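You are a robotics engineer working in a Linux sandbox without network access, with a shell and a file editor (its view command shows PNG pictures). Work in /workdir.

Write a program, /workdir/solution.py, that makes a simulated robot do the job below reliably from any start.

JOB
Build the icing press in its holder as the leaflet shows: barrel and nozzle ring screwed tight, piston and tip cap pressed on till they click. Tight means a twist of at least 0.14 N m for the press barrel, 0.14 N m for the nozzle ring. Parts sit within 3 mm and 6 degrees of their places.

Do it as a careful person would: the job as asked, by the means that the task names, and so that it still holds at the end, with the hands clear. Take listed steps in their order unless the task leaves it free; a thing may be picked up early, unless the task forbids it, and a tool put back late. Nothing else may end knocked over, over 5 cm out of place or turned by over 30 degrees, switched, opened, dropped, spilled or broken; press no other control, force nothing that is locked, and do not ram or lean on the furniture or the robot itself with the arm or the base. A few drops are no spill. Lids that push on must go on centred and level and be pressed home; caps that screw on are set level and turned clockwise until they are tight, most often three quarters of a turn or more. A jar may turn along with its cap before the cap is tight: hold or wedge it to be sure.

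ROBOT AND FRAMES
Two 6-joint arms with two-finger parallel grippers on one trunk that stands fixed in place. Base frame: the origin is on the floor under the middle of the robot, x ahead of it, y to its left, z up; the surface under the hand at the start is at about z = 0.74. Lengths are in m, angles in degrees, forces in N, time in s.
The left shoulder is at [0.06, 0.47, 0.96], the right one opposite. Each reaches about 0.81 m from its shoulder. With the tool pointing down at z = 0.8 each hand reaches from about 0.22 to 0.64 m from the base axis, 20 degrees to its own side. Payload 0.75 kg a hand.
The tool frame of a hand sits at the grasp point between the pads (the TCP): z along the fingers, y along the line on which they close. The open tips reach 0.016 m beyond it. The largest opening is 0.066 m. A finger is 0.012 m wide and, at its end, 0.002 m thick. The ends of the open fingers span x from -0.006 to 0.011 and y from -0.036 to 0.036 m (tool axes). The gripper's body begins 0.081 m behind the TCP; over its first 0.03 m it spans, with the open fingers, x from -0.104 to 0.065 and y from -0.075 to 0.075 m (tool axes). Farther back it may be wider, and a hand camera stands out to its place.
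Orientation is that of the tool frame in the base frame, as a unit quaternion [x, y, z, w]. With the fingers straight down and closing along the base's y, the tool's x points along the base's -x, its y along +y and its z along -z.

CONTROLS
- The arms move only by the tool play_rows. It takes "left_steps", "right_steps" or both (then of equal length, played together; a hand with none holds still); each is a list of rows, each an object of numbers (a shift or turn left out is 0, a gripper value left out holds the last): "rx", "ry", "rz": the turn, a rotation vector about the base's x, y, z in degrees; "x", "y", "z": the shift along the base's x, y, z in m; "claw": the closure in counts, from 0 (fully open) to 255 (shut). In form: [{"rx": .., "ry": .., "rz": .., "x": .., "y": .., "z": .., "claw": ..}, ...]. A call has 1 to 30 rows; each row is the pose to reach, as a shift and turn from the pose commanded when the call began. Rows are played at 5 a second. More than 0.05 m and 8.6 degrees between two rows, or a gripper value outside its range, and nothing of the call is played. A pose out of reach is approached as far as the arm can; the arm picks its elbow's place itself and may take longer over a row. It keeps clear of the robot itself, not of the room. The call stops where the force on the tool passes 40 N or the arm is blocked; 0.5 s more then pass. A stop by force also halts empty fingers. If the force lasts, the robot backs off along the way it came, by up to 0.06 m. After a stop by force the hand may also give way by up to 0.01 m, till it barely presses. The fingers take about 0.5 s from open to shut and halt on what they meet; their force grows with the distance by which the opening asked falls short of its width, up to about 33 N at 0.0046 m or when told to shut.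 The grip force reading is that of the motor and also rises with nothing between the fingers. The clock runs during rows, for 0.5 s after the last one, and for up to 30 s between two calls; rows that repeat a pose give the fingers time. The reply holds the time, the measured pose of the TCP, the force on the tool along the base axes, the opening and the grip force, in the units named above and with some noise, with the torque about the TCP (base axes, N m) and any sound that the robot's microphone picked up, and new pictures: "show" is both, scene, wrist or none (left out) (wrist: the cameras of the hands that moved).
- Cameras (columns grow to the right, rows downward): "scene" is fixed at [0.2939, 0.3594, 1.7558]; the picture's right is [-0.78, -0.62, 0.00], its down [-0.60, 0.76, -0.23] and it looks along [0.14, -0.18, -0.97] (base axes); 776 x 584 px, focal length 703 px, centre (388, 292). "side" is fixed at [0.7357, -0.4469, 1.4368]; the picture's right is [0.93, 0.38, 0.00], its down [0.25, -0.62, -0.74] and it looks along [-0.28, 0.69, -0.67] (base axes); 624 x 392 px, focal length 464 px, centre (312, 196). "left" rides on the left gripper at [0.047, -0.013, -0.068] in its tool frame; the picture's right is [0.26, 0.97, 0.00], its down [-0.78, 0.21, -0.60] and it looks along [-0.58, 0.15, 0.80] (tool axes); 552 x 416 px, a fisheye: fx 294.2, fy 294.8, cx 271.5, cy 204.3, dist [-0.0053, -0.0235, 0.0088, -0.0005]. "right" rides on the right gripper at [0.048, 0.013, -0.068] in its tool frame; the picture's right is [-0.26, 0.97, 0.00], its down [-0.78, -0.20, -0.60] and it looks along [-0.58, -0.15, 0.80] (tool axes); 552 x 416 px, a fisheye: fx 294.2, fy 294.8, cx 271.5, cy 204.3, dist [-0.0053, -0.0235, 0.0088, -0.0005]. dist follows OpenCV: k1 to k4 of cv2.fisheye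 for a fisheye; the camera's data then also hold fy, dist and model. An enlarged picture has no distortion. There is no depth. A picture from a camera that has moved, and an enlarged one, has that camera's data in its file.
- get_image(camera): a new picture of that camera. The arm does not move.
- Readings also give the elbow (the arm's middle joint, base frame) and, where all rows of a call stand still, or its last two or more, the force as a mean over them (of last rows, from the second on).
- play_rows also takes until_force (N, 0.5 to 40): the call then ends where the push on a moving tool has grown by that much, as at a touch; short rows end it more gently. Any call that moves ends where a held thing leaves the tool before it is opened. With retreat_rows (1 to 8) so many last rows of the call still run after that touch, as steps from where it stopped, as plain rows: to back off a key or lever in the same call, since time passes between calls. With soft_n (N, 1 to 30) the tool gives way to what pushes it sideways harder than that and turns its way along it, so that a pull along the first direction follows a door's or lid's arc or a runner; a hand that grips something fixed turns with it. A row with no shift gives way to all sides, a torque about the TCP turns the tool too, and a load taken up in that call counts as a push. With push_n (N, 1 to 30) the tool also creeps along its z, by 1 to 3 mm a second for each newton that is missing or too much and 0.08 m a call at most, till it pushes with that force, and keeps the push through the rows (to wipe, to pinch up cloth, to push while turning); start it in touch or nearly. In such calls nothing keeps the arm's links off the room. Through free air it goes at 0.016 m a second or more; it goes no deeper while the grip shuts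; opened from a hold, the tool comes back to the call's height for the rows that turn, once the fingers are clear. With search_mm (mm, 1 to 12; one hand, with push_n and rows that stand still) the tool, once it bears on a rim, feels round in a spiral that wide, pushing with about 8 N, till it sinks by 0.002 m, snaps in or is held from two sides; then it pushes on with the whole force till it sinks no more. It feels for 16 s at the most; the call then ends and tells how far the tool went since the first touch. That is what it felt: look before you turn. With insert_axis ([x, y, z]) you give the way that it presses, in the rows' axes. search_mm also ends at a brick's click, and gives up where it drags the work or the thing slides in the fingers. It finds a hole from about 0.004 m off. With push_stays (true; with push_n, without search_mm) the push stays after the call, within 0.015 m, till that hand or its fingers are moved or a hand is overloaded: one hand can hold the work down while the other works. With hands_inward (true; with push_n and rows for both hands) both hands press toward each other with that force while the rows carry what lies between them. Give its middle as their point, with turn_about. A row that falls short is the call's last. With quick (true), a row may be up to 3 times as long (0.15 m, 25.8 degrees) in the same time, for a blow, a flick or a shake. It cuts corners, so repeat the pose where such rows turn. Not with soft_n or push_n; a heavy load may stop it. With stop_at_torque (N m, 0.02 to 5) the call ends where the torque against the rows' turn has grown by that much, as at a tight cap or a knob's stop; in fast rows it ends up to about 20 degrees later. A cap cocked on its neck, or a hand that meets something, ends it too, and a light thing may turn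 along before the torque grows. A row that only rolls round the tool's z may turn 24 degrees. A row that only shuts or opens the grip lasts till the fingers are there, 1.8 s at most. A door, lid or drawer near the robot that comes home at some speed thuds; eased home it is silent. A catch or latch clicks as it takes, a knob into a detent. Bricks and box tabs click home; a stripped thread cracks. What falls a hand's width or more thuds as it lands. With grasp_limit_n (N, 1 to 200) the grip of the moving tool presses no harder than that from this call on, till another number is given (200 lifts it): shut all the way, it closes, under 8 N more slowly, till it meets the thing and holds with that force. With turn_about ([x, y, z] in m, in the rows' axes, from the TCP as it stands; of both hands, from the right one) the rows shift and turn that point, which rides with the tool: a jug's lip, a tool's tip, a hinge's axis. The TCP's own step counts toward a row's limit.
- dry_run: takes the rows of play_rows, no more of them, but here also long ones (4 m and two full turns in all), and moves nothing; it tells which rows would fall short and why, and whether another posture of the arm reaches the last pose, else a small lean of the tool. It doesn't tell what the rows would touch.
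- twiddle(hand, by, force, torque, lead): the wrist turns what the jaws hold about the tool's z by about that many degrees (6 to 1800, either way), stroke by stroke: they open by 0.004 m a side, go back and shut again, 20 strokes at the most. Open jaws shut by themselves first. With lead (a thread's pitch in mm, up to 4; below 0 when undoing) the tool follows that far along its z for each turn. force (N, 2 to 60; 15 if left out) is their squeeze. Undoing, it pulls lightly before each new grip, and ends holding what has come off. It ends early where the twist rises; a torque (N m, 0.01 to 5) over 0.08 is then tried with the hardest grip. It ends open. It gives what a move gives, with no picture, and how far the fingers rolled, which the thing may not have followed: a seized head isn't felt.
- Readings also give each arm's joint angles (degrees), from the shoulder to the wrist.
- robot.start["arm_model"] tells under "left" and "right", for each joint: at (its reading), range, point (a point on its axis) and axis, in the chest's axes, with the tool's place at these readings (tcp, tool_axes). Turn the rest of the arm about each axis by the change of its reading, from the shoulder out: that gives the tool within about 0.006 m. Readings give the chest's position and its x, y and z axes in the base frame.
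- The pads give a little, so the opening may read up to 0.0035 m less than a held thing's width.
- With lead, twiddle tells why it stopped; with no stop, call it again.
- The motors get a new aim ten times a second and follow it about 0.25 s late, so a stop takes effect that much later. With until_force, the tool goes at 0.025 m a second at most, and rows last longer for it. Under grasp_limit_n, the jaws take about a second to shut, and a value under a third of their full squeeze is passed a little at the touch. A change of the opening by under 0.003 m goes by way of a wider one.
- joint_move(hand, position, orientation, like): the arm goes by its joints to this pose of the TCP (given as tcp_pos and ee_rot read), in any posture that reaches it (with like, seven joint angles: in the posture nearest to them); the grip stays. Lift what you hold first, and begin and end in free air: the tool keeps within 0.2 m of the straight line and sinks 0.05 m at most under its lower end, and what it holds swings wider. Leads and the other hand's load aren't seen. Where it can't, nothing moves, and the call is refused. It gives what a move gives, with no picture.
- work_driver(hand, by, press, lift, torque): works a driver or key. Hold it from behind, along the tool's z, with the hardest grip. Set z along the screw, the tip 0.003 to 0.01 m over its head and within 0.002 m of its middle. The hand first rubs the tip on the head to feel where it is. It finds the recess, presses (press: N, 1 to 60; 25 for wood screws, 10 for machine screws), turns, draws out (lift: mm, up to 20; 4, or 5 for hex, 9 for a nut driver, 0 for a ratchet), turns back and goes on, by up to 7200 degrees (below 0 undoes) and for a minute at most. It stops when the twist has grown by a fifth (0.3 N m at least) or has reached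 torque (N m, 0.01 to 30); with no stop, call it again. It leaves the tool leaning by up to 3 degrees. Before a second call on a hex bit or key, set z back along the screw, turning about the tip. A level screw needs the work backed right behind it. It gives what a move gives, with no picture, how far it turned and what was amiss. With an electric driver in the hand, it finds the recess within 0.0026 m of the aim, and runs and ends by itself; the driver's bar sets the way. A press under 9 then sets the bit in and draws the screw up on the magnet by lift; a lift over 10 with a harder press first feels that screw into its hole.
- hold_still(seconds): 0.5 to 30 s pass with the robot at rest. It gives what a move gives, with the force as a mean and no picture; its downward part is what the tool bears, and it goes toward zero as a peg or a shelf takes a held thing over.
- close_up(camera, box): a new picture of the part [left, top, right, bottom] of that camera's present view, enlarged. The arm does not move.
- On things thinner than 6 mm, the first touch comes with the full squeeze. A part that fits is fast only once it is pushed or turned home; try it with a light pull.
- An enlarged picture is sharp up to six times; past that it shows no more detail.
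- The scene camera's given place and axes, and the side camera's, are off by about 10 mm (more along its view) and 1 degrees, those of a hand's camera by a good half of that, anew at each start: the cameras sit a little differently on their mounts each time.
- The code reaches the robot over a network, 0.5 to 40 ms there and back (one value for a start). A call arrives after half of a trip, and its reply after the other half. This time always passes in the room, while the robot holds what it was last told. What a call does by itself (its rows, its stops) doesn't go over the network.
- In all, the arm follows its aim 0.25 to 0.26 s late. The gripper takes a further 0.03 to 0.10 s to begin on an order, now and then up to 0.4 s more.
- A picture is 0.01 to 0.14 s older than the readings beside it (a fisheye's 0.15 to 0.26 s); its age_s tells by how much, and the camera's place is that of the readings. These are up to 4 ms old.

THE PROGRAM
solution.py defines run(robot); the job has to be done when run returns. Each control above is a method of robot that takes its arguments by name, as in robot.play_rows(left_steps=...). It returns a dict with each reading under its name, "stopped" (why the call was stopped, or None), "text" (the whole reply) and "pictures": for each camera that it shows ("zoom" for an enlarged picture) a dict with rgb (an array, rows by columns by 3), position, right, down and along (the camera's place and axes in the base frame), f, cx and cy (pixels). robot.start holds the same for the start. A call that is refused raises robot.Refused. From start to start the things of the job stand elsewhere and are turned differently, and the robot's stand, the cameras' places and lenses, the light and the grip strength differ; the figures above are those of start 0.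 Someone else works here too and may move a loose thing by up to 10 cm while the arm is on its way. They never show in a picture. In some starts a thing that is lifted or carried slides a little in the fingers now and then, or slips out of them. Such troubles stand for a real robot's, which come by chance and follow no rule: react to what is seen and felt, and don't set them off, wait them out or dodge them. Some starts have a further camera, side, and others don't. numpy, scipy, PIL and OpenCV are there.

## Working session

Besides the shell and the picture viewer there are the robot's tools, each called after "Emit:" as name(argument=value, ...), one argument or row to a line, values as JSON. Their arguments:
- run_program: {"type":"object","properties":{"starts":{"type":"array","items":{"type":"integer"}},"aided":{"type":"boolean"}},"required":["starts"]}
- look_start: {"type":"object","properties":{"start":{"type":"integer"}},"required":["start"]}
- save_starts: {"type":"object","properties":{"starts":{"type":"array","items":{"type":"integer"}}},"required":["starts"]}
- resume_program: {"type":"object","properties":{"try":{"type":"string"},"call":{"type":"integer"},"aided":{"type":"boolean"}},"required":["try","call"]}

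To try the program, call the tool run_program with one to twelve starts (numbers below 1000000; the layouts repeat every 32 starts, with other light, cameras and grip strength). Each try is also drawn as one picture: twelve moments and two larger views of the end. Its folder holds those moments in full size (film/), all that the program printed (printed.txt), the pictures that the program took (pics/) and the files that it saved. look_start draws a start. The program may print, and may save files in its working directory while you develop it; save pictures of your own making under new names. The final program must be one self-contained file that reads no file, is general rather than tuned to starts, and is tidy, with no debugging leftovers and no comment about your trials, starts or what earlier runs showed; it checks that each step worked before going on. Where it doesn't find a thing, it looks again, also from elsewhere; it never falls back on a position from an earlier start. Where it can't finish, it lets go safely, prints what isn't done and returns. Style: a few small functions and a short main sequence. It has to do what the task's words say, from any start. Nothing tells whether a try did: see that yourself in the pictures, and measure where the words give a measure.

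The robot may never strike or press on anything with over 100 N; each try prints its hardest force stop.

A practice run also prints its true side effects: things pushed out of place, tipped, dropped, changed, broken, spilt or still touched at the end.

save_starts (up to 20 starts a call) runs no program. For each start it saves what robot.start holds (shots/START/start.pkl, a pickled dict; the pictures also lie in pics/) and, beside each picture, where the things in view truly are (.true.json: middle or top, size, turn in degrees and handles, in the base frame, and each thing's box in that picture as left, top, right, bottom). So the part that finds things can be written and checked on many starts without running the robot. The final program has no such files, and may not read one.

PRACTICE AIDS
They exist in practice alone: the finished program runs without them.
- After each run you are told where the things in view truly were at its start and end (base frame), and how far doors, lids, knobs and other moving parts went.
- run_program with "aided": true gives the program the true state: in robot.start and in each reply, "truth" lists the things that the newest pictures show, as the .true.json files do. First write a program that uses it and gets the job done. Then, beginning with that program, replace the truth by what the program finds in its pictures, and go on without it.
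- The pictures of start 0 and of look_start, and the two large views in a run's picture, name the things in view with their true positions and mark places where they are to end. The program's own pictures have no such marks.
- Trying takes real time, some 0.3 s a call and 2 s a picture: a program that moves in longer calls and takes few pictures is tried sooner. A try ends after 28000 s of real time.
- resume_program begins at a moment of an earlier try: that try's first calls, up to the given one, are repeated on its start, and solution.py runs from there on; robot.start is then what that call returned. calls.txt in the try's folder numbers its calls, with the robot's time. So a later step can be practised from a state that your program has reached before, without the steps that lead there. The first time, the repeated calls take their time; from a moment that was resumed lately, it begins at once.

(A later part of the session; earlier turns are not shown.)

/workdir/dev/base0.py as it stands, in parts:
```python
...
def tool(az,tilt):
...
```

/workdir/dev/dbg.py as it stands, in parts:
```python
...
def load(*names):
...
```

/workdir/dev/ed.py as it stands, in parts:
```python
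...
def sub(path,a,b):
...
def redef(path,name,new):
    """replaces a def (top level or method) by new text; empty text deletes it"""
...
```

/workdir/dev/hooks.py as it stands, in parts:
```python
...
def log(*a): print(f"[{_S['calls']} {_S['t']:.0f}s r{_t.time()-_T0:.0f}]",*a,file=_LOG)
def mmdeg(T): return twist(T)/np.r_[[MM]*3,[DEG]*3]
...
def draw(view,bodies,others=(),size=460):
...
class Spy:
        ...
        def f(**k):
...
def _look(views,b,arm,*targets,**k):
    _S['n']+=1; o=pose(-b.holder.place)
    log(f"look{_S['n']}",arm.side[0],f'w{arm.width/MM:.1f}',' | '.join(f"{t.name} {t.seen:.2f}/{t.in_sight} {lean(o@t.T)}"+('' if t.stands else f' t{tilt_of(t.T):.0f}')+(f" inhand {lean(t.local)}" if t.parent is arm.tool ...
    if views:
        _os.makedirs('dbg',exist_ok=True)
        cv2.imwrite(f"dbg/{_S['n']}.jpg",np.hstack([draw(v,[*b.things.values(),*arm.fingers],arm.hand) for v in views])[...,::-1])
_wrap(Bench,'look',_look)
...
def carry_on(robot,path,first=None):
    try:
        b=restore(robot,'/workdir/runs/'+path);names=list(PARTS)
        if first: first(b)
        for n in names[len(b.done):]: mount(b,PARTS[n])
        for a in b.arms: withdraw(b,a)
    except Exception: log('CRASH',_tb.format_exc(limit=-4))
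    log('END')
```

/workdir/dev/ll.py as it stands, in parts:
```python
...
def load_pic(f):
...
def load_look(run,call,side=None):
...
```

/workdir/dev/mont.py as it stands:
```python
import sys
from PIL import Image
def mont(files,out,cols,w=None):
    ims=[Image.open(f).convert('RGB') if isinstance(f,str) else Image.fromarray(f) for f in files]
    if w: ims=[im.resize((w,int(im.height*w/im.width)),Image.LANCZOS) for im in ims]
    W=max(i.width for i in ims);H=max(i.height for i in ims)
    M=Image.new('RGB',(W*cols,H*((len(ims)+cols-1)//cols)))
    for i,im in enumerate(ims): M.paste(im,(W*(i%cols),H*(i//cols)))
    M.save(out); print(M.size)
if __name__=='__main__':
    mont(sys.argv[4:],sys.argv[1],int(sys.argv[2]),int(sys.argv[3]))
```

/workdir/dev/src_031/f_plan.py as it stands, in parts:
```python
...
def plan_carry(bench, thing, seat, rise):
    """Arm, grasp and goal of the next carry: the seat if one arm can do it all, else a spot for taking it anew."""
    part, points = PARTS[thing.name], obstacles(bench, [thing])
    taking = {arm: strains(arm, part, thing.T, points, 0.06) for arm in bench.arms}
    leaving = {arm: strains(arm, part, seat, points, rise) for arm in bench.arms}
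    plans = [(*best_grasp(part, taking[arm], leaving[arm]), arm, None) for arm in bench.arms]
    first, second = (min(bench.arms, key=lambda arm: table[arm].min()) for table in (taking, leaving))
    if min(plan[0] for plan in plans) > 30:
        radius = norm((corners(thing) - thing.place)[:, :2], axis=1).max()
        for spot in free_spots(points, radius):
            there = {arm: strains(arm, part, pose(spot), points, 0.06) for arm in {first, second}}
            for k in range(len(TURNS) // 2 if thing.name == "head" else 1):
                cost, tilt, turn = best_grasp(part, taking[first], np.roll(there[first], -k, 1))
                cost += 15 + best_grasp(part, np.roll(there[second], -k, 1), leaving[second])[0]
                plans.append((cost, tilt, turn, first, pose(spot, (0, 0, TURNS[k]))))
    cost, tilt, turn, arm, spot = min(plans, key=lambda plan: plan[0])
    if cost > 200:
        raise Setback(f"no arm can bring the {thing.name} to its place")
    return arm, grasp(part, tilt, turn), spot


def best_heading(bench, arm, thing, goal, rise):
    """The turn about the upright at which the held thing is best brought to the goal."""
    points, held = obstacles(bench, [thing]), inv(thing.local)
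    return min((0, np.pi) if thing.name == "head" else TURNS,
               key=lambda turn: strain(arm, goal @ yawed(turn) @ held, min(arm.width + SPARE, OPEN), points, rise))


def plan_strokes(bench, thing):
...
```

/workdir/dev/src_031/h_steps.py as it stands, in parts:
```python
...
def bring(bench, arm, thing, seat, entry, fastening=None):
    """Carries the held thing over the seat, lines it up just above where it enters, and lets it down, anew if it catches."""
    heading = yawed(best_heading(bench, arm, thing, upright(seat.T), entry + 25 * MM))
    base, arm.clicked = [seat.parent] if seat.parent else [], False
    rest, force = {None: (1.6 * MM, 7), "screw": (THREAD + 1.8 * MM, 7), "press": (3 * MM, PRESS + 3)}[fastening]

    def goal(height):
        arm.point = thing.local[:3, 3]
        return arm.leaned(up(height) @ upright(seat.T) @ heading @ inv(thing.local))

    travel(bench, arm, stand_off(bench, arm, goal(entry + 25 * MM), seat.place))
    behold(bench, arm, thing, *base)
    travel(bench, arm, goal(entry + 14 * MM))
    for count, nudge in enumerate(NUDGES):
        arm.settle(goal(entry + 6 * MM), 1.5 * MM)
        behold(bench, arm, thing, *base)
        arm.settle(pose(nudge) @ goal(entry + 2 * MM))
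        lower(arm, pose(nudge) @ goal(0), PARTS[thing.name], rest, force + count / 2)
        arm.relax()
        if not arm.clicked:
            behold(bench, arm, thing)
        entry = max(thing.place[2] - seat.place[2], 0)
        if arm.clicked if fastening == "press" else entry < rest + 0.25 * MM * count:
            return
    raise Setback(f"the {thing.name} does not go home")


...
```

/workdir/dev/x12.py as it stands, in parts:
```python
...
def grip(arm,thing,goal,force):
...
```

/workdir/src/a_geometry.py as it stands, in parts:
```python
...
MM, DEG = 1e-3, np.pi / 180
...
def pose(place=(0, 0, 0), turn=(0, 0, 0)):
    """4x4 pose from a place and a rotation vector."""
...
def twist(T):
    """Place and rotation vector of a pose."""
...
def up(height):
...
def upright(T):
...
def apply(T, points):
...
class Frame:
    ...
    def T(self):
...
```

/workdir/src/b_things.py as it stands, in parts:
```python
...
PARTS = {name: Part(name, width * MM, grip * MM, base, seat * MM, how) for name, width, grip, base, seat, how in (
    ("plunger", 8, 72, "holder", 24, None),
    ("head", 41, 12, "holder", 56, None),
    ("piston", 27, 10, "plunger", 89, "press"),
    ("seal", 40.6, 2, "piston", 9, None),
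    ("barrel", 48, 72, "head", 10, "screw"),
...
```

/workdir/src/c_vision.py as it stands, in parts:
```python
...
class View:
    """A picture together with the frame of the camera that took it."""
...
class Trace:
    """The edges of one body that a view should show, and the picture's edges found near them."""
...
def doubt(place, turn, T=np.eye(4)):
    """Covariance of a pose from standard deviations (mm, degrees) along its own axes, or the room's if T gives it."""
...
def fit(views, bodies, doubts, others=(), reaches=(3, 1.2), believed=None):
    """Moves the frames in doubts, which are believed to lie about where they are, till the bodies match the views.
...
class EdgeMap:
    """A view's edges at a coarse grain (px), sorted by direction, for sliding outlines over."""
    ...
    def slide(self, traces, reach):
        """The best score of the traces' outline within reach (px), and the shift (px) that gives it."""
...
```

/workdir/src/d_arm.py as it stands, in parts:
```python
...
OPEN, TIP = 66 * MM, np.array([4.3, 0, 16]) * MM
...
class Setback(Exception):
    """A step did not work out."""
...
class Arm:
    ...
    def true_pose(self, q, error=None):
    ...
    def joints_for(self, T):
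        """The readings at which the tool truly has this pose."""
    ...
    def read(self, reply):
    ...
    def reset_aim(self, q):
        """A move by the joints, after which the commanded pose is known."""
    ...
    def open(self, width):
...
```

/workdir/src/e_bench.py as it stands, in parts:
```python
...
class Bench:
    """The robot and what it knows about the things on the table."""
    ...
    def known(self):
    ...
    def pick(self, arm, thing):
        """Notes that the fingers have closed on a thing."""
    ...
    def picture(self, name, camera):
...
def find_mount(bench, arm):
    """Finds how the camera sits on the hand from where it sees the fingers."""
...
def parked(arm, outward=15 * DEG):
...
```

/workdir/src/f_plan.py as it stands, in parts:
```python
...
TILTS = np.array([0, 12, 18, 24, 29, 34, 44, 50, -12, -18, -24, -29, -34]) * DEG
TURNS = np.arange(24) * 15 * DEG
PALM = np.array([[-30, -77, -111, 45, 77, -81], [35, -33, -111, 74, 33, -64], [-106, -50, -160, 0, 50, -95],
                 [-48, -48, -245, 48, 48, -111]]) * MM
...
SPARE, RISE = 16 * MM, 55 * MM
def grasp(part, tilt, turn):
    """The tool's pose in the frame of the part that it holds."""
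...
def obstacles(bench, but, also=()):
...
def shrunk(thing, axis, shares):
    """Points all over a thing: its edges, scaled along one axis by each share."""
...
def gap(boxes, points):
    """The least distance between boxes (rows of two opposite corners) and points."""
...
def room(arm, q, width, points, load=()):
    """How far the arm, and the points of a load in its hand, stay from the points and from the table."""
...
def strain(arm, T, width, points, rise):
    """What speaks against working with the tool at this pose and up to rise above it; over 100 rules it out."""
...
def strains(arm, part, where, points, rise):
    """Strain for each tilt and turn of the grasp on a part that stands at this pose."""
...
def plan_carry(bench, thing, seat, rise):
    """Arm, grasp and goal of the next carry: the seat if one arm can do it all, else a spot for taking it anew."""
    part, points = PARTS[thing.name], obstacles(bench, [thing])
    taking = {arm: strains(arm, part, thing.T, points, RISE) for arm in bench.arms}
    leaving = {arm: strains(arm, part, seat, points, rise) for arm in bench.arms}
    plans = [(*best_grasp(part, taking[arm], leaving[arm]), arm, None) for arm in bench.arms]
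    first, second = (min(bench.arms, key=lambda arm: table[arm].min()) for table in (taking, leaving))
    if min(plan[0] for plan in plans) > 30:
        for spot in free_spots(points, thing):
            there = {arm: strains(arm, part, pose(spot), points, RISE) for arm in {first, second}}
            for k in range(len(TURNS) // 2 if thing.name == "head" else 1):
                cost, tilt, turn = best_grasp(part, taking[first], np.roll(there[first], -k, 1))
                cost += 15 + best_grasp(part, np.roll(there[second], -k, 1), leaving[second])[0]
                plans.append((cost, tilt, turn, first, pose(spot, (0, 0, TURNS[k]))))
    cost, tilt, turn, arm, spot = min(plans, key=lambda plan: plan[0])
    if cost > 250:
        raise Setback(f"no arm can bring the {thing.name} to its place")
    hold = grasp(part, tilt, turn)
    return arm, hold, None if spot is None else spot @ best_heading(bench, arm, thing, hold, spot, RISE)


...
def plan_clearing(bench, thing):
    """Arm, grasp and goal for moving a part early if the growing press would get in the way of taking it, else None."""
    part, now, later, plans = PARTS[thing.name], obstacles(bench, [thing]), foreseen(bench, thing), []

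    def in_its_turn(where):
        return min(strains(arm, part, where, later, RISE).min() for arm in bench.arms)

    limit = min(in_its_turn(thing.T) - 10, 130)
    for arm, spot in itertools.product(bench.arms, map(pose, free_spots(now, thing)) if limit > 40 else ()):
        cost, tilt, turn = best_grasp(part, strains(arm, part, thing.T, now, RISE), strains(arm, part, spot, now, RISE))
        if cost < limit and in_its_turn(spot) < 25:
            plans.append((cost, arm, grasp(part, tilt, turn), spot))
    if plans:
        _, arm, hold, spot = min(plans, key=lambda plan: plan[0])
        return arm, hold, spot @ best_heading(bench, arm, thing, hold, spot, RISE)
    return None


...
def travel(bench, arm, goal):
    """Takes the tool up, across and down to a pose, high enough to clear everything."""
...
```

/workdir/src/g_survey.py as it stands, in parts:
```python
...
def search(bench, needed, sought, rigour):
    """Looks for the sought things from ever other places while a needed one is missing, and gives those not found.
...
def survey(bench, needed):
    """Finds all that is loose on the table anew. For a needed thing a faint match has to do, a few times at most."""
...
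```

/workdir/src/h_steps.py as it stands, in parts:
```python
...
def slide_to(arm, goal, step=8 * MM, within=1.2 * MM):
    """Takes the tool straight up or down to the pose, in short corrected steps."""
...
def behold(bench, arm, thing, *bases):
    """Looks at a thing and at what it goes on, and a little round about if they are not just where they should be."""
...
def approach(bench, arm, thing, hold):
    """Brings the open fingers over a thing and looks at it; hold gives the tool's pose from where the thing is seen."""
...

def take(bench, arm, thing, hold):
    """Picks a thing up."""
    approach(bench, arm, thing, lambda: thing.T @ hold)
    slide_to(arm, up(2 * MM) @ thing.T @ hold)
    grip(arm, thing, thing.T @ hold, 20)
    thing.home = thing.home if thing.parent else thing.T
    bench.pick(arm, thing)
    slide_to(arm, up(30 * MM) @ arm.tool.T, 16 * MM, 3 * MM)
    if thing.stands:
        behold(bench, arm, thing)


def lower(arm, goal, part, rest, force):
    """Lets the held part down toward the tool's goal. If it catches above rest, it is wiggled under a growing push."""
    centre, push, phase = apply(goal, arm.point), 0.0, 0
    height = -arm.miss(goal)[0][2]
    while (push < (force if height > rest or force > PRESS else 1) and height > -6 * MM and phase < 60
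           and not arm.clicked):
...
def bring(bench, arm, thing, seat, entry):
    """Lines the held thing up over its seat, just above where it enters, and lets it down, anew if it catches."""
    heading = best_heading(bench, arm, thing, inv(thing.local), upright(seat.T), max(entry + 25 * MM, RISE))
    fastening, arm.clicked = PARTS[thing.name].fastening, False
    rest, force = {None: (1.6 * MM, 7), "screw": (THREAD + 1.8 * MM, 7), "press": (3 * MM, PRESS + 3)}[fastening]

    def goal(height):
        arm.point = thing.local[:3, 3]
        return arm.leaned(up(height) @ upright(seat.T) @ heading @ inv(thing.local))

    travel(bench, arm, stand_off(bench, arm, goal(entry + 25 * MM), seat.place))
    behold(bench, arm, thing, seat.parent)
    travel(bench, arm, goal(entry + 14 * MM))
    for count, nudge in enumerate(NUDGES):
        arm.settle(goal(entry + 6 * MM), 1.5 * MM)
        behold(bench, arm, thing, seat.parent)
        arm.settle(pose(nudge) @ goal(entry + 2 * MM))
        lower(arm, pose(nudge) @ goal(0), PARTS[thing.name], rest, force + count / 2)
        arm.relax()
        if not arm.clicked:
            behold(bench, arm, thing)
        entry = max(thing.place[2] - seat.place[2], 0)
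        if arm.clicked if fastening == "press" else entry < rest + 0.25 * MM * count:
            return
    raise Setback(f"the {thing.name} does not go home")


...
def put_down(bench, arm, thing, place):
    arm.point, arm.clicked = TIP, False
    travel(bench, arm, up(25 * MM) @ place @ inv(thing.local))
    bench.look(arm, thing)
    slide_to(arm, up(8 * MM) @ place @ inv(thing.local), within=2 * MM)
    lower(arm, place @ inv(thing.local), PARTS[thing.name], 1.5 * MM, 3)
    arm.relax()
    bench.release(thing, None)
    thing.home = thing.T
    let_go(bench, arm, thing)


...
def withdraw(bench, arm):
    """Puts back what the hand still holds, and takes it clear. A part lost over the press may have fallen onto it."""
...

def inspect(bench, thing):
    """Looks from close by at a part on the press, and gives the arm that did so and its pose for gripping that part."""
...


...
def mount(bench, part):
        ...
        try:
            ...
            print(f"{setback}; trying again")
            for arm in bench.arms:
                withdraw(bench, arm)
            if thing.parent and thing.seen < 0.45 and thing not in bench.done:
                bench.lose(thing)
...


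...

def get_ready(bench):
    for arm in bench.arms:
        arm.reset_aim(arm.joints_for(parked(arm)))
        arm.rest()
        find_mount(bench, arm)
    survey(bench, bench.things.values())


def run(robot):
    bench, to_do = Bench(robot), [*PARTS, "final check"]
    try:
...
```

```bash
cd /workdir; awk '$1>=140 && $1<=160 {print $1,$15,$16,$17,$21,$23,$24,$25}' runs/039_start147/plays.txt; cat dev/dbg.py | head -40; grep -h 'mount' runs/03[1-9]*/log.txt | sed -E 's/.*\] mount ([a-z]+) .*\[([0-9.]+), ([0-9.]+)\]/\1 \2 \3/' | awk '{m=$2<$3?$2:$3; print $1, m}' | sort | uniq -c | tr '\n' ';'
```

```text
140 6.5 1.7 3.4 57.0 510.462 -313.321 771.491
141 5.8 1.9 4.3 57.0 510.255 -313.316 771.469
142 0.0 0.7 4.4 57.0 506.315 -314.775 761.874
143 -4.3 -1.6 0.6 57.0 506.628 -314.895 764.118
144 -4.9 -1.8 1.3 57.0 507.819 -314.278 765.53
145 -2.5 -1.1 0.6 57.0 509.242 -314.64 766.577
146 -3.0 -0.8 -0.1 57.0 509.44 -314.537 766.979
147 0.1 0.3 -0.5 57.0 509.355 -313.228 766.877
148 4.2 2.1 -0.5 57.0 508.665 -313.44 766.077
149 -1.9 0.4 -0.8 57.0 508.076 -313.66 766.992
150 -0.7 0.3 -0.4 57.0 510.619 -313.806 766.961
151 5.1 1.5 -2.5 57.0 507.947 -314.351 764.943
152 -3.4 -0.4 0.0 51.3 507.144 -314.684 766.143
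153 -2.4 -0.7 0.2 57.3 507.439 -314.578 766.343
154 -0.7 -0.2 -1.4 57.3 508.646 -314.554 768.172
155 -1.8 -0.5 -0.2 57.3 508.797 -313.757 768.214
156 2.3 0.8 0.3 51.3 509.704 -313.83 768.23
157 0.7 0.4 -0.5 57.0 509.584 -313.738 768.208
158 -1.0 -0.6 -1.0 57.0 508.602 -314.066 768.825
159 1.6 0.2 0.8 51.0 509.039 -314.447 768.871
160 -2.6 -0.9 0.3 56.7 509.315 -314.05 770.051
import glob,pickle,json,sys,time
sys.path.insert(0,'/workdir/dev')
from mont import mont
def load(*names):
    return '\n'.join(open(f).read() for f in sorted(glob.glob('/workdir/src/*.py')) if not names or f.split('/')[-1][0] in names)
NAMES={'press holder':'holder','plunger':'plunger','winged press head':'head','piston':'piston','piston seal':'seal','press barrel':'barrel','star nozzle':'nozzle','nozzle ring':'ring','tip cap':'cap'}
DRAW='''
np.set_printoptions(precision=2,suppress=True,linewidth=200)
def mmdeg(T): return twist(T)/np.r_[[MM]*3,[DEG]*3]
def draw(view,bodies,others=(),crop=None,size=500,gain=1.0):
    tr=[Trace(view,b,[*bodies,*others]) for b in bodies]; tr=[t.measure(1.2*MM) for t in tr if len(t.points)>3]
    o,k=np.zeros(2),size/view.size.max()
    px=[t.pixels for t in tr if crop and t.body in crop]
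    if px:
        px=np.vstack(px); w=np.ptp(px,axis=0).max()*1.15+10; o=(px.min(0)+px.max(0))/2-w/2; k=size/w
    im=cv2.warpAffine(view.rgb,np.array([[k,0,-k*o[0]],[0,k,-k*o[1]]]),(size,size),flags=cv2.INTER_CUBIC)
    im=np.ascontiguousarray((im*gain).clip(0,255).astype(np.uint8))
    for t in tr:
        g,b=t.misfit(.2*MM)
        for u,ok in zip(t.pixels,b>.5): cv2.circle(im,tuple(np.rint((u-o)*k*16).astype(int).tolist()),14,(0,255,0) if ok else (255,0,255),-1,cv2.LINE_AA,4)
    return im
def true_pose(t): return pose([*t['centre'][:2],t['foot_top_z'][0]],(0,0,t['yaw']*DEG))
'''
      1 left 0.7;      1 left 0.72;      1 left 0.73;      8 left 0.74;     24 left 0.75;     18 left 0.76;      1 right 0.5;      2 right 0.61;      1 right 0.62;      1 right 0.64;      2 right 0.65;      2 right 0.66;      3 right 0.67;      2 right 0.69;      4 right 0.7;      6 right 0.71;     11 right 0.72;      8 right 0.73;      5 right 0.74;      4 right 0.75;      1 right 0.76;
```

```bash
cd /workdir/dev; cat > mo1.py <<'EOF'
from ll import *
def mount_view(run,side):
    class R: start=pickle.load(open(f'/workdir/runs/{run}/ck/start.pkl','rb'))
    b=Bench(R);arm=b.arms[side=='right']
    files=sorted([x for x in glob.glob(f'/workdir/runs/{run}/pics/*.json') if 'true' not in x],key=lambda x:int(os.path.basename(x).split('_')[0]))
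    calls=[int(l.split()[0]) for l in open(f'/workdir/runs/{run}/calls.txt') if 'get_image' in l or 'close_up' in l]
    at=dict(zip(calls[::-1],files[::-1]))
    return b,arm,[(c,load_pic(at[c])) for c in sorted(at)[:60] if side in at[c]][:4]
if __name__=='__main__':
    b,arm,pics=mount_view('039_start147','right');given=arm.camera.local;ims=[]
    for c,p in pics:
        arm.camera.local=given
        b.picture=lambda n,cam:View(p,cam)
        find_mount(b,arm)
        print(c,twist(inv(given)@arm.camera.local)/np.r_[[MM]*3,[DEG]*3],arm.camera.local[:3,3]/MM,[round(f.seen,2) for f in arm.fingers])
        v=View(p,arm.camera);v.rgb=(v.rgb.astype(float)*2.5).clip(0,255).astype(np.uint8)
        ims.append(draw(v,arm.fingers,arm.hand,size=640)[:490])
    cv2.imwrite('/workdir/view/a.png',np.vstack([np.hstack(ims[:2]),np.hstack(ims[2:4])])[...,::-1])
EOF
python mo1.py
```

```text
6 [-2.94 -1.6  -6.68 -0.09  0.29 -0.71] [ 53.14  12.17 -71.78] [np.float64(0.62), np.float64(0.76)]
20 [ -0.06   0.19 -13.7    0.    -0.12   0.1 ] [ 55.07  15.66 -78.48] [np.float64(0.75), np.float64(0.76)]
24 [ -0.06   0.16 -13.57   0.01  -0.12   0.08] [ 55.01  15.64 -78.36] [np.float64(0.75), np.float64(0.76)]
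28 [ -0.11   0.23 -13.69   0.03  -0.1    0.08] [ 55.04  15.6  -78.5 ] [np.float64(0.75), np.float64(0.76)]
```

View /workdir/view/a.png

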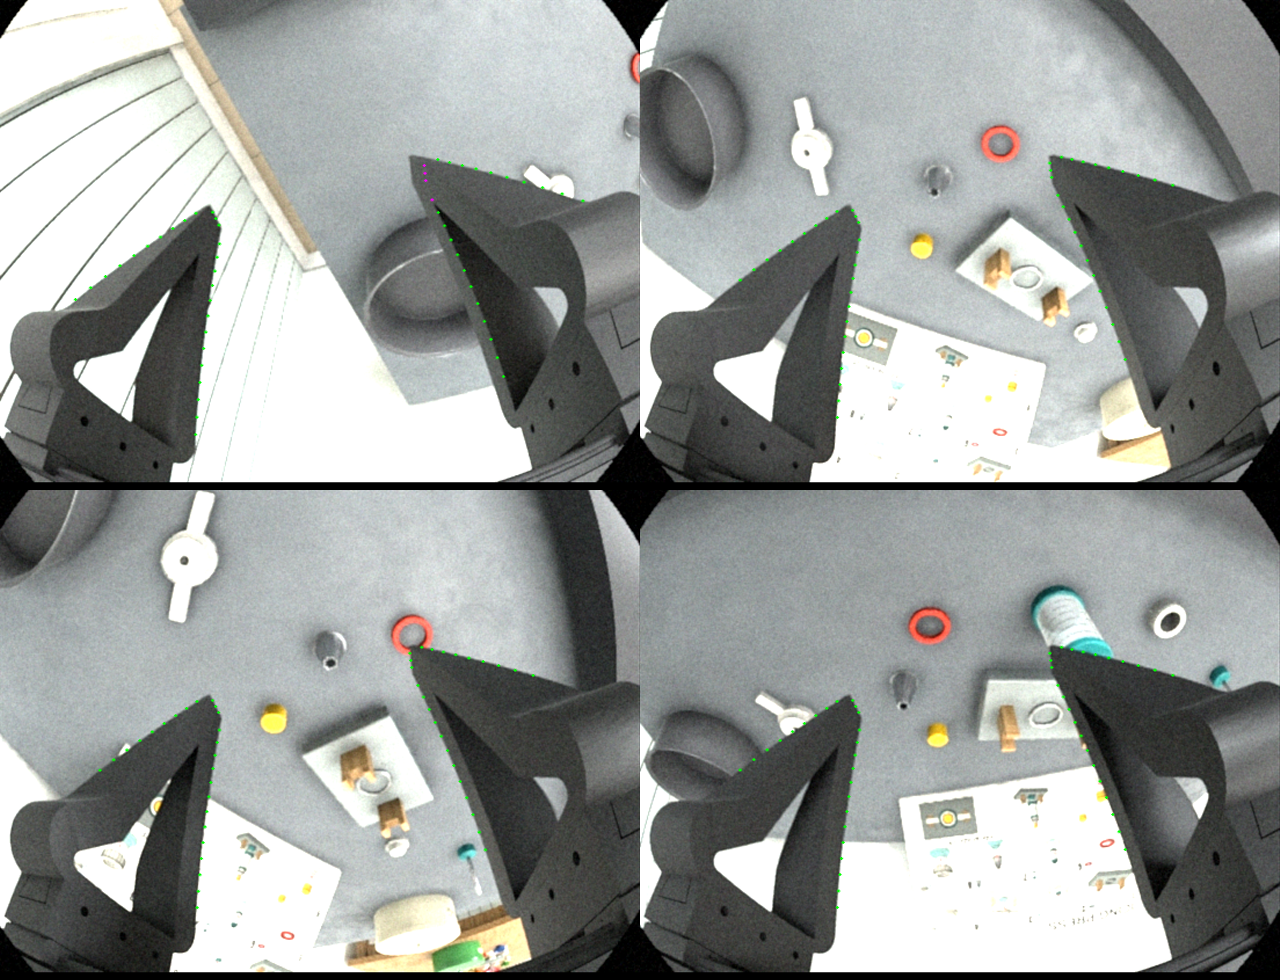

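```bash
cd /workdir/dev; python - <<'EOF'
from ed import *
redef('e','find_mount','''
def find_mount(arm, views):
    """Finds how the camera sits on the hand from where it sees the open fingers, in front of several backgrounds."""
    given, edges, results = arm.camera.local, [EdgeMap(view, 4) for view in views], []

    def match(mount):
        arm.camera.local = mount
        traces = [Trace(views[0], finger, arm.hand) for finger in arm.fingers]
        return sum(edge_map.slide(traces, 7)[0] for edge_map in edges)

    shifts = itertools.product(range(-12, 13, 4), range(-12, 13, 4), range(-24, 25, 4))
    guesses = [given @ pose(np.array(shift) * MM) for shift in shifts if np.abs(shift) @ (1, 1, 0.5) <= 24]
    for arm.camera.local in sorted(guesses, key=match)[-4:]:
        fit(views, arm.fingers, {arm.camera: doubt((4, 4, 8), 0.4)}, arm.hand, (6, 4, 3, 2, 1.5, 1),
            {arm.camera: given})
        results.append((min(finger.seen for finger in arm.fingers), arm.camera.local))
    seen, arm.camera.local = max(results, key=lambda result: result[0])
    if seen < 0.5:
        raise Setback(f"the {arm.side} camera does not show the fingers")
''')
EOF
ls ../runs/039_start147/pics | head -8; cat > mo2.py <<'EOF'
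from mo1 import *
import re
for d in sorted(glob.glob('/workdir/runs/03[14679]_start*'))[int(sys.argv[1])::2]:
    run=d.split('/')[-1]
    if not os.path.exists(d+'/ck/start.pkl'): continue
    for side in ('left','right'):
        b,arm,pics=mount_view(run,side);given=arm.camera.local
        old=np.array(re.search(rf'mount {side} \[(.*?)\]',open(d+'/log.txt').read())[1].split(),float)[:3]
        f=glob.glob(d+f'/pics/000_{side}.json')
        V=[View(p,arm.camera) for c,p in pics];S=[View(load_pic(f[0]),arm.camera)] if f else []
        find_mount(arm,V[1:]);ref=arm.camera.local;s0=min(x.seen for x in arm.fingers);arm.camera.local=given
        t=time.time();find_mount(arm,S+V[:2]);new=arm.camera.local
        def tip(T): return apply(ref@inv(T),TIP)-TIP
        print(run[:3],run[9:],side[0],len(S),'old',(old-ref[:3,3]/MM).round(1),'new',((new-ref)[:3,3]/MM).round(1),'tip',(tip(new)/MM).round(2),f'{s0:.2f} {time.time()-t:.0f}s',flush=True)
EOF
(python mo2.py 0 > /tmp/m0.txt & python mo2.py 1 > /tmp/m1.txt; wait); cat /tmp/m0.txt /tmp/m1.txt | python -c "
import sys,re,numpy as np
L=sys.stdin.read().strip().split('\n');A=np.array([[np.array(g.split(),float) for g in re.findall(r'\[(.*?)\]',l)] for l in L])
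n=np.linalg.norm(A,axis=2);print(len(L),np.percentile(n,[50,90,100],axis=0))
for l,x in zip(L,n):
    if x[0]>1.2 or x[2]>.25: print(l)
"
```

```text
000_left.json
000_left.png
000_right.json
000_right.png
000_scene.json
000_scene.png
000_side.json
000_side.png
94 [[0.2236068  0.         0.03      ]
 [0.45494438 0.12899495 0.05167013]
 [7.83964285 0.14142136 0.09      ]]
034 86 r 1 old [ 0.6  1.3 -2.2] new [0.  0.  0.1] tip [ 0.04 -0.01 -0.04] 0.88 1s
039 147 r 1 old [-1.9 -3.6  6.7] new [ 0.  0. -0.] tip [ 0.   -0.01  0.05] 0.90 2s
```

```bash
cd /workdir/dev; python - <<'EOF'
from ll import *
P=np.array([[*s['left_tcp_pos'],*s['right_tcp_pos'],s['left_gripper_width'],s['right_gripper_width']] for s in (pickle.load(open(f,'rb')) for f in glob.glob('/workdir/shots/*/start.pkl'))])
print(P.min(0),P.max(0))
b,arm,views=load_look('039_start146',643)
print('holder',b.holder.place*1000,mmdeg(b.holder.T)[5],[(c.name,c.home is not None,c.place*1000) for c in b.clutter],b.things['nozzle'].place*1000)
th=b.things['nozzle'];pts=obstacles(b,[th]);tin=b.clutter[2]
PL=np.loadtxt('/workdir/runs/039_start146/plays.txt')
for r in PL[(PL[:,0]>630)&(PL[:,0]<672)]:
    q=r[8:14]*DEG;T=arm.true_pose(q);near=apply(inv(T),shrunk(tin,1,[1]))
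    print(int(r[0]),r[14:17],T[:3,3]*1000,round(room(arm,q,r[20]*MM,pts)/MM),[round(gap(p[None],near)/MM) for p in PALM])
cv2.imwrite('/workdir/view/a.png',np.hstack([draw(load_look('039_start146',c)[2][0],[*(bb:=load_look('039_start146',c)[0]).known(),bb.clutter[2]],size=600,gain=1.5)[:460] for c in (635,643)])[...,::-1])
EOF
```

```text
[ 0.27  0.08  0.98  0.26 -0.34  0.96  0.07  0.07] [0.42 0.43 1.08 0.39 0.02 1.08 0.07 0.07]
holder [515.44 225.61 740.  ] 27.597902723840903 [('leaflet', True, array([794.92, 222.06, 740.  ])), ('biscuit tin', False, array([0., 0., 0.])), ('cake tin', True, array([ 579.46, -327.86,  740.  ]))] [ 637.31 -168.74  740.  ]
633 [ 1.4  0.8 -0.3] [ 627.99 -164.65  842.82] 39 [90, 108, 81, 111]
636 [0.7 0.8 0.8] [ 630.67 -170.36  815.1 ] 26 [62, 83, 44, 82]
637 [0.  1.  1.1] [ 630.65 -170.44  811.5 ] 23 [58, 79, 40, 78]
638 [0.3 0.5 0.2] [ 630.76 -171.03  811.04] 23 [58, 79, 40, 78]
641 [ 4.   2.  -0.4] [ 631.15 -170.41  811.13] 23 [58, 79, 40, 78]
644 [0.6 0.1 1.2] [ 630.53 -170.69  806.64] 20 [53, 75, 35, 73]
645 [1.6 0.2 1.6] [ 630.33 -170.98  804.66] 18 [52, 73, 34, 72]
646 [0.6 0.5 0.9] [ 630.3  -170.73  798.77] 14 [46, 69, 28, 66]
647 [1.3 0.2 1.8] [ 629.56 -171.28  791.3 ] 9 [38, 62, 20, 58]
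648 [-0.5 -0.3  1.9] [ 628.76 -170.34  783.65] 4 [31, 57, 13, 51]
649 [-5.1 -2.9  1.4] [ 629.3  -170.04  782.86] 4 [30, 57, 13, 50]
650 [-4.1 -1.7  3.7] [ 631.09 -168.45  780.08] 4 [27, 56, 10, 46]
651 [1.6 1.3 2.2] [ 630.74 -168.22  777.17] 5 [23, 54, 8, 43]
652 [0.1 2.8 2.9] [ 629.07 -169.37  776.8 ] 5 [24, 53, 8, 44]
653 [-4.4 -3.   0.6] [ 629.3  -169.87  773.71] 4 [21, 51, 6, 41]
654 [-5.3 -2.5  1.5] [ 629.5  -170.64  768.53] 4 [16, 47, 4, 36]
655 [0.6 1.6 1.2] [ 633.92 -170.8   767.01] 0 [14, 46, 1, 33]
656 [-0.9  0.1  1.4] [ 627.79 -171.34  758.86] -3 [6, 41, -3, 26]
657 [-5.9 -2.4  2.2] [ 627.98 -172.3   758.86] -2 [7, 41, -1, 27]
658 [-5.6 -3.9  0.8] [ 630.   -171.19  761.35] -2 [9, 43, -1, 29]
659 [-3.  -1.9  1.1] [ 631.4  -170.44  760.95] -2 [9, 44, -2, 28]
660 [ 4.   2.  -0.9] [ 630.31 -170.87  760.26] -2 [8, 43, -2, 28]
661 [-3.5 -2.2  0.9] [ 629.72 -171.88  759.48] -2 [7, 42, -2, 27]
662 [ 0.   1.4 -1.8] [ 630.02 -174.27  767.52] 3 [16, 44, 3, 36]
663 [ 0.4  0.5 -1.9] [ 629.18 -174.53  770.14] 4 [19, 46, 4, 39]
664 [ 2.6  1.  -2.4] [ 631.53 -172.73  775.93] 7 [24, 51, 9, 45]
665 [ 5.5  2.  -2.2] [ 633.32 -170.48  792.95] 14 [40, 65, 23, 60]
666 [ 5.5  2.4 -2.3] [ 628.35 -172.24  787.54] 11 [35, 59, 19, 56]
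667 [ 1.5  0.4 -1. ] [ 628.54 -173.22  787.57] 11 [36, 59, 19, 56]
671 [1.2 0.5 0.3] [275.18  -6.13 787.23] 55 [261, 331, 187, 244]
```

View /workdir/view/a.png

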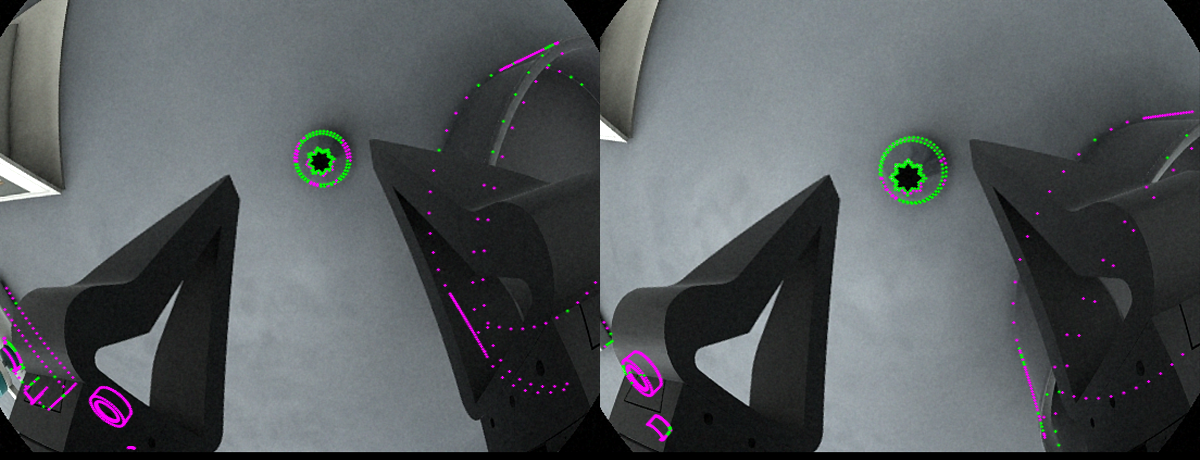

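```bash
cd /workdir/dev; python - <<'EOF'
from ll import *
PL=np.loadtxt('/workdir/runs/039_start146/plays.txt');print(PL[PL[:,0]==660][0,8:14])
for c in (623,635,643):
    b,arm,views=load_look('039_start146',c);print(c,mmdeg(b.things['nozzle'].T))
b,_,views=load_look('039_start146',623);arm=b.arms[1]
th=b.things['nozzle'];pts=obstacles(b,[th]);S=strains(arm,PARTS['nozzle'],th.T,pts,RISE)
for k in np.argsort(S.ravel())[:6]:
    i,j=np.unravel_index(k,S.shape);q=arm.joints_for(th.T@grasp(PARTS['nozzle'],TILTS[i],TURNS[j]));print(round(S[i,j]),TILTS[i]/DEG,q/DEG,round(room(arm,q,.045,pts)/MM,1))
EOF
```

```text
[  30.78   71.24   41.22   -7.4    45.03 -158.8 ]
623 [ 637.39 -168.12  740.      0.      0.     31.21]
635 [ 637.63 -168.74  740.     -0.     -0.     44.89]
643 [ 637.31 -168.74  740.     -0.      0.     44.8 ]
32 24.0 [ 32.74  75.02  33.36 -14.16  51.79  39.42] 9.3
32 -24.0 [  33.02   73.71   36.57  -14.22   50.33 -139.88] 9.0
36 -29.000000000000004 [  33.93   70.94   43.94  -20.89   42.62 -133.33] 8.1
43 -18.0 [  31.98   78.75   24.79   -8.37   61.45 -145.43] 9.0
52 -24.0 [  34.75   78.54   26.74  -18.58   60.11 -123.32] 7.3
136 29.000000000000004 [ 33.64  71.83  41.44 -20.68  43.75  45.84] 3.8
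```

```bash
cd /workdir/dev; python - <<'EOF'
from ed import *
redef('h','get_ready','''
def get_ready(bench):
    for arm in bench.arms:
        views = [View(bench.robot.start["pictures"][arm.side], arm.camera)]
        for outward in (-25 * DEG, 15 * DEG):
            arm.reset_aim(arm.joints_for(parked(arm, outward)))
            views.append(bench.picture(arm.side, arm.camera))
        find_mount(arm, views)
    survey(bench, bench.things.values())
''')
redef('h','take','''
def take(bench, arm, thing, hold):
    """Picks a thing up; a round one that stands is taken from the planned side, however it is seen to be turned."""
    planned = pose(-thing.place) @ thing.T

    def goal():
        return (pose(thing.place) @ planned if thing.stands and thing.name != "head" else thing.T) @ hold

    approach(bench, arm, thing, goal)
    slide_to(arm, up(2 * MM) @ goal())
    grip(arm, thing, goal(), 20)
    thing.home = thing.home if thing.parent else thing.T
    bench.pick(arm, thing)
    slide_to(arm, up(30 * MM) @ arm.tool.T, 16 * MM, 3 * MM)
    if thing.stands:
        behold(bench, arm, thing)
''')
sub('h','''    arm.point, arm.clicked = TIP, False
    travel(''','''    """Sets the held thing down on the table; if that is upright, turned as suits the arm."""
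    arm.point, arm.clicked = TIP, False
    if place[2, 2] > np.cos(2 * DEG):
        place = place @ best_heading(bench, arm, thing, place, RISE)
    travel(''')
sub('h','best_heading(bench, arm, thing, inv(thing.local), upright(seat.T)','best_heading(bench, arm, thing, upright(seat.T)')
sub('f','''    hold = grasp(part, tilt, turn)
    return arm, hold, None if spot is None else spot @ best_heading(bench, arm, thing, hold, spot, RISE)''','''    return arm, grasp(part, tilt, turn), spot''')
sub('f','''    if plans:
        _, arm, hold, spot = min(plans, key=lambda plan: plan[0])
        return arm, hold, spot @ best_heading(bench, arm, thing, hold, spot, RISE)
    return None''','''    return min(plans, key=lambda plan: plan[0])[1:] if plans else None''')
redef('f','best_heading','''
def best_heading(bench, arm, thing, goal, rise):
    """The turn about the upright at which the held thing is best brought to the goal."""
    points, width = obstacles(bench, [thing]), min(PARTS[thing.name].width + SPARE, OPEN)
    turns = map(yawed, (0, np.pi) if thing.name == "head" else TURNS)
    return min(turns, key=lambda turn: strain(arm, goal @ turn @ inv(thing.local), width, points, rise))
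''')
sub('h','''def inspect(bench, thing):''','''def retreat(bench):
    """Withdraws both arms, anew if one is stopped on its way."""
    for arm in bench.arms:
        for _ in range(4):
            with contextlib.suppress(Setback, bench.robot.Refused):
                withdraw(bench, arm)
                break


def inspect(bench, thing):''')
sub('h','''            for arm in bench.arms:
                withdraw(bench, arm)
            if thing.parent''','''            retreat(bench)
            if thing.parent''')
sub('h','''    for arm in bench.arms:
        with contextlib.suppress(Setback, robot.Refused):
            withdraw(bench, arm)''','''    retreat(bench)''')
sub('/workdir/dev/hooks.py','''    if views:
        _os.makedirs''','''    if 0:
        _os.makedirs''')
EOF
cat dz.py; cat > dz.py <<'EOF'
# dz.py RUN_start:call ... -> overlays of logged looks (by call number) in view/a.png
from ll import *
rows=[]
for a in sys.argv[1:]:
    r,c=a.split(':');b,arm,V=load_look(r.replace('_','_start'),int(c))
    rows+=[draw(v,[*b.known(),*arm.fingers],arm.hand,size=430,gain=1.3) for v in V]
while len(rows)%3 and len(rows)>3: rows.append(0*rows[0])
cv2.imwrite('/workdir/view/a.png',np.vstack([np.hstack(rows[i:i+3]) for i in range(0,len(rows),3)])[...,::-1])
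EOF
cd ..; sed -i "s/for a in b.arms: withdraw(b,a)/centre(b);retreat(b)/" dev/hooks.py; ./mk; awk 'length>120' src/*.py
```

```text
# dz.py RUN:look[:panel] ... -> montage of dbg panels
import sys,cv2,numpy as np
ims=[]
for a in sys.argv[1:]:
    r,n,*p=a.split(':');im=cv2.imread(f'/workdir/runs/{r.replace("_","_start")}/dbg/{n}.jpg');k=int(p[0]) if p else 1
    ims.append(cv2.putText(im[:,460*k:460*k+460].copy(),a,(5,450),0,.6,(0,255,255),2))
c=min(4,len(ims))
while len(ims)%c: ims.append(0*ims[0])
cv2.imwrite('/workdir/view/a.png',np.vstack([np.hstack(ims[i:i+c]) for i in range(0,len(ims),c)]))
```

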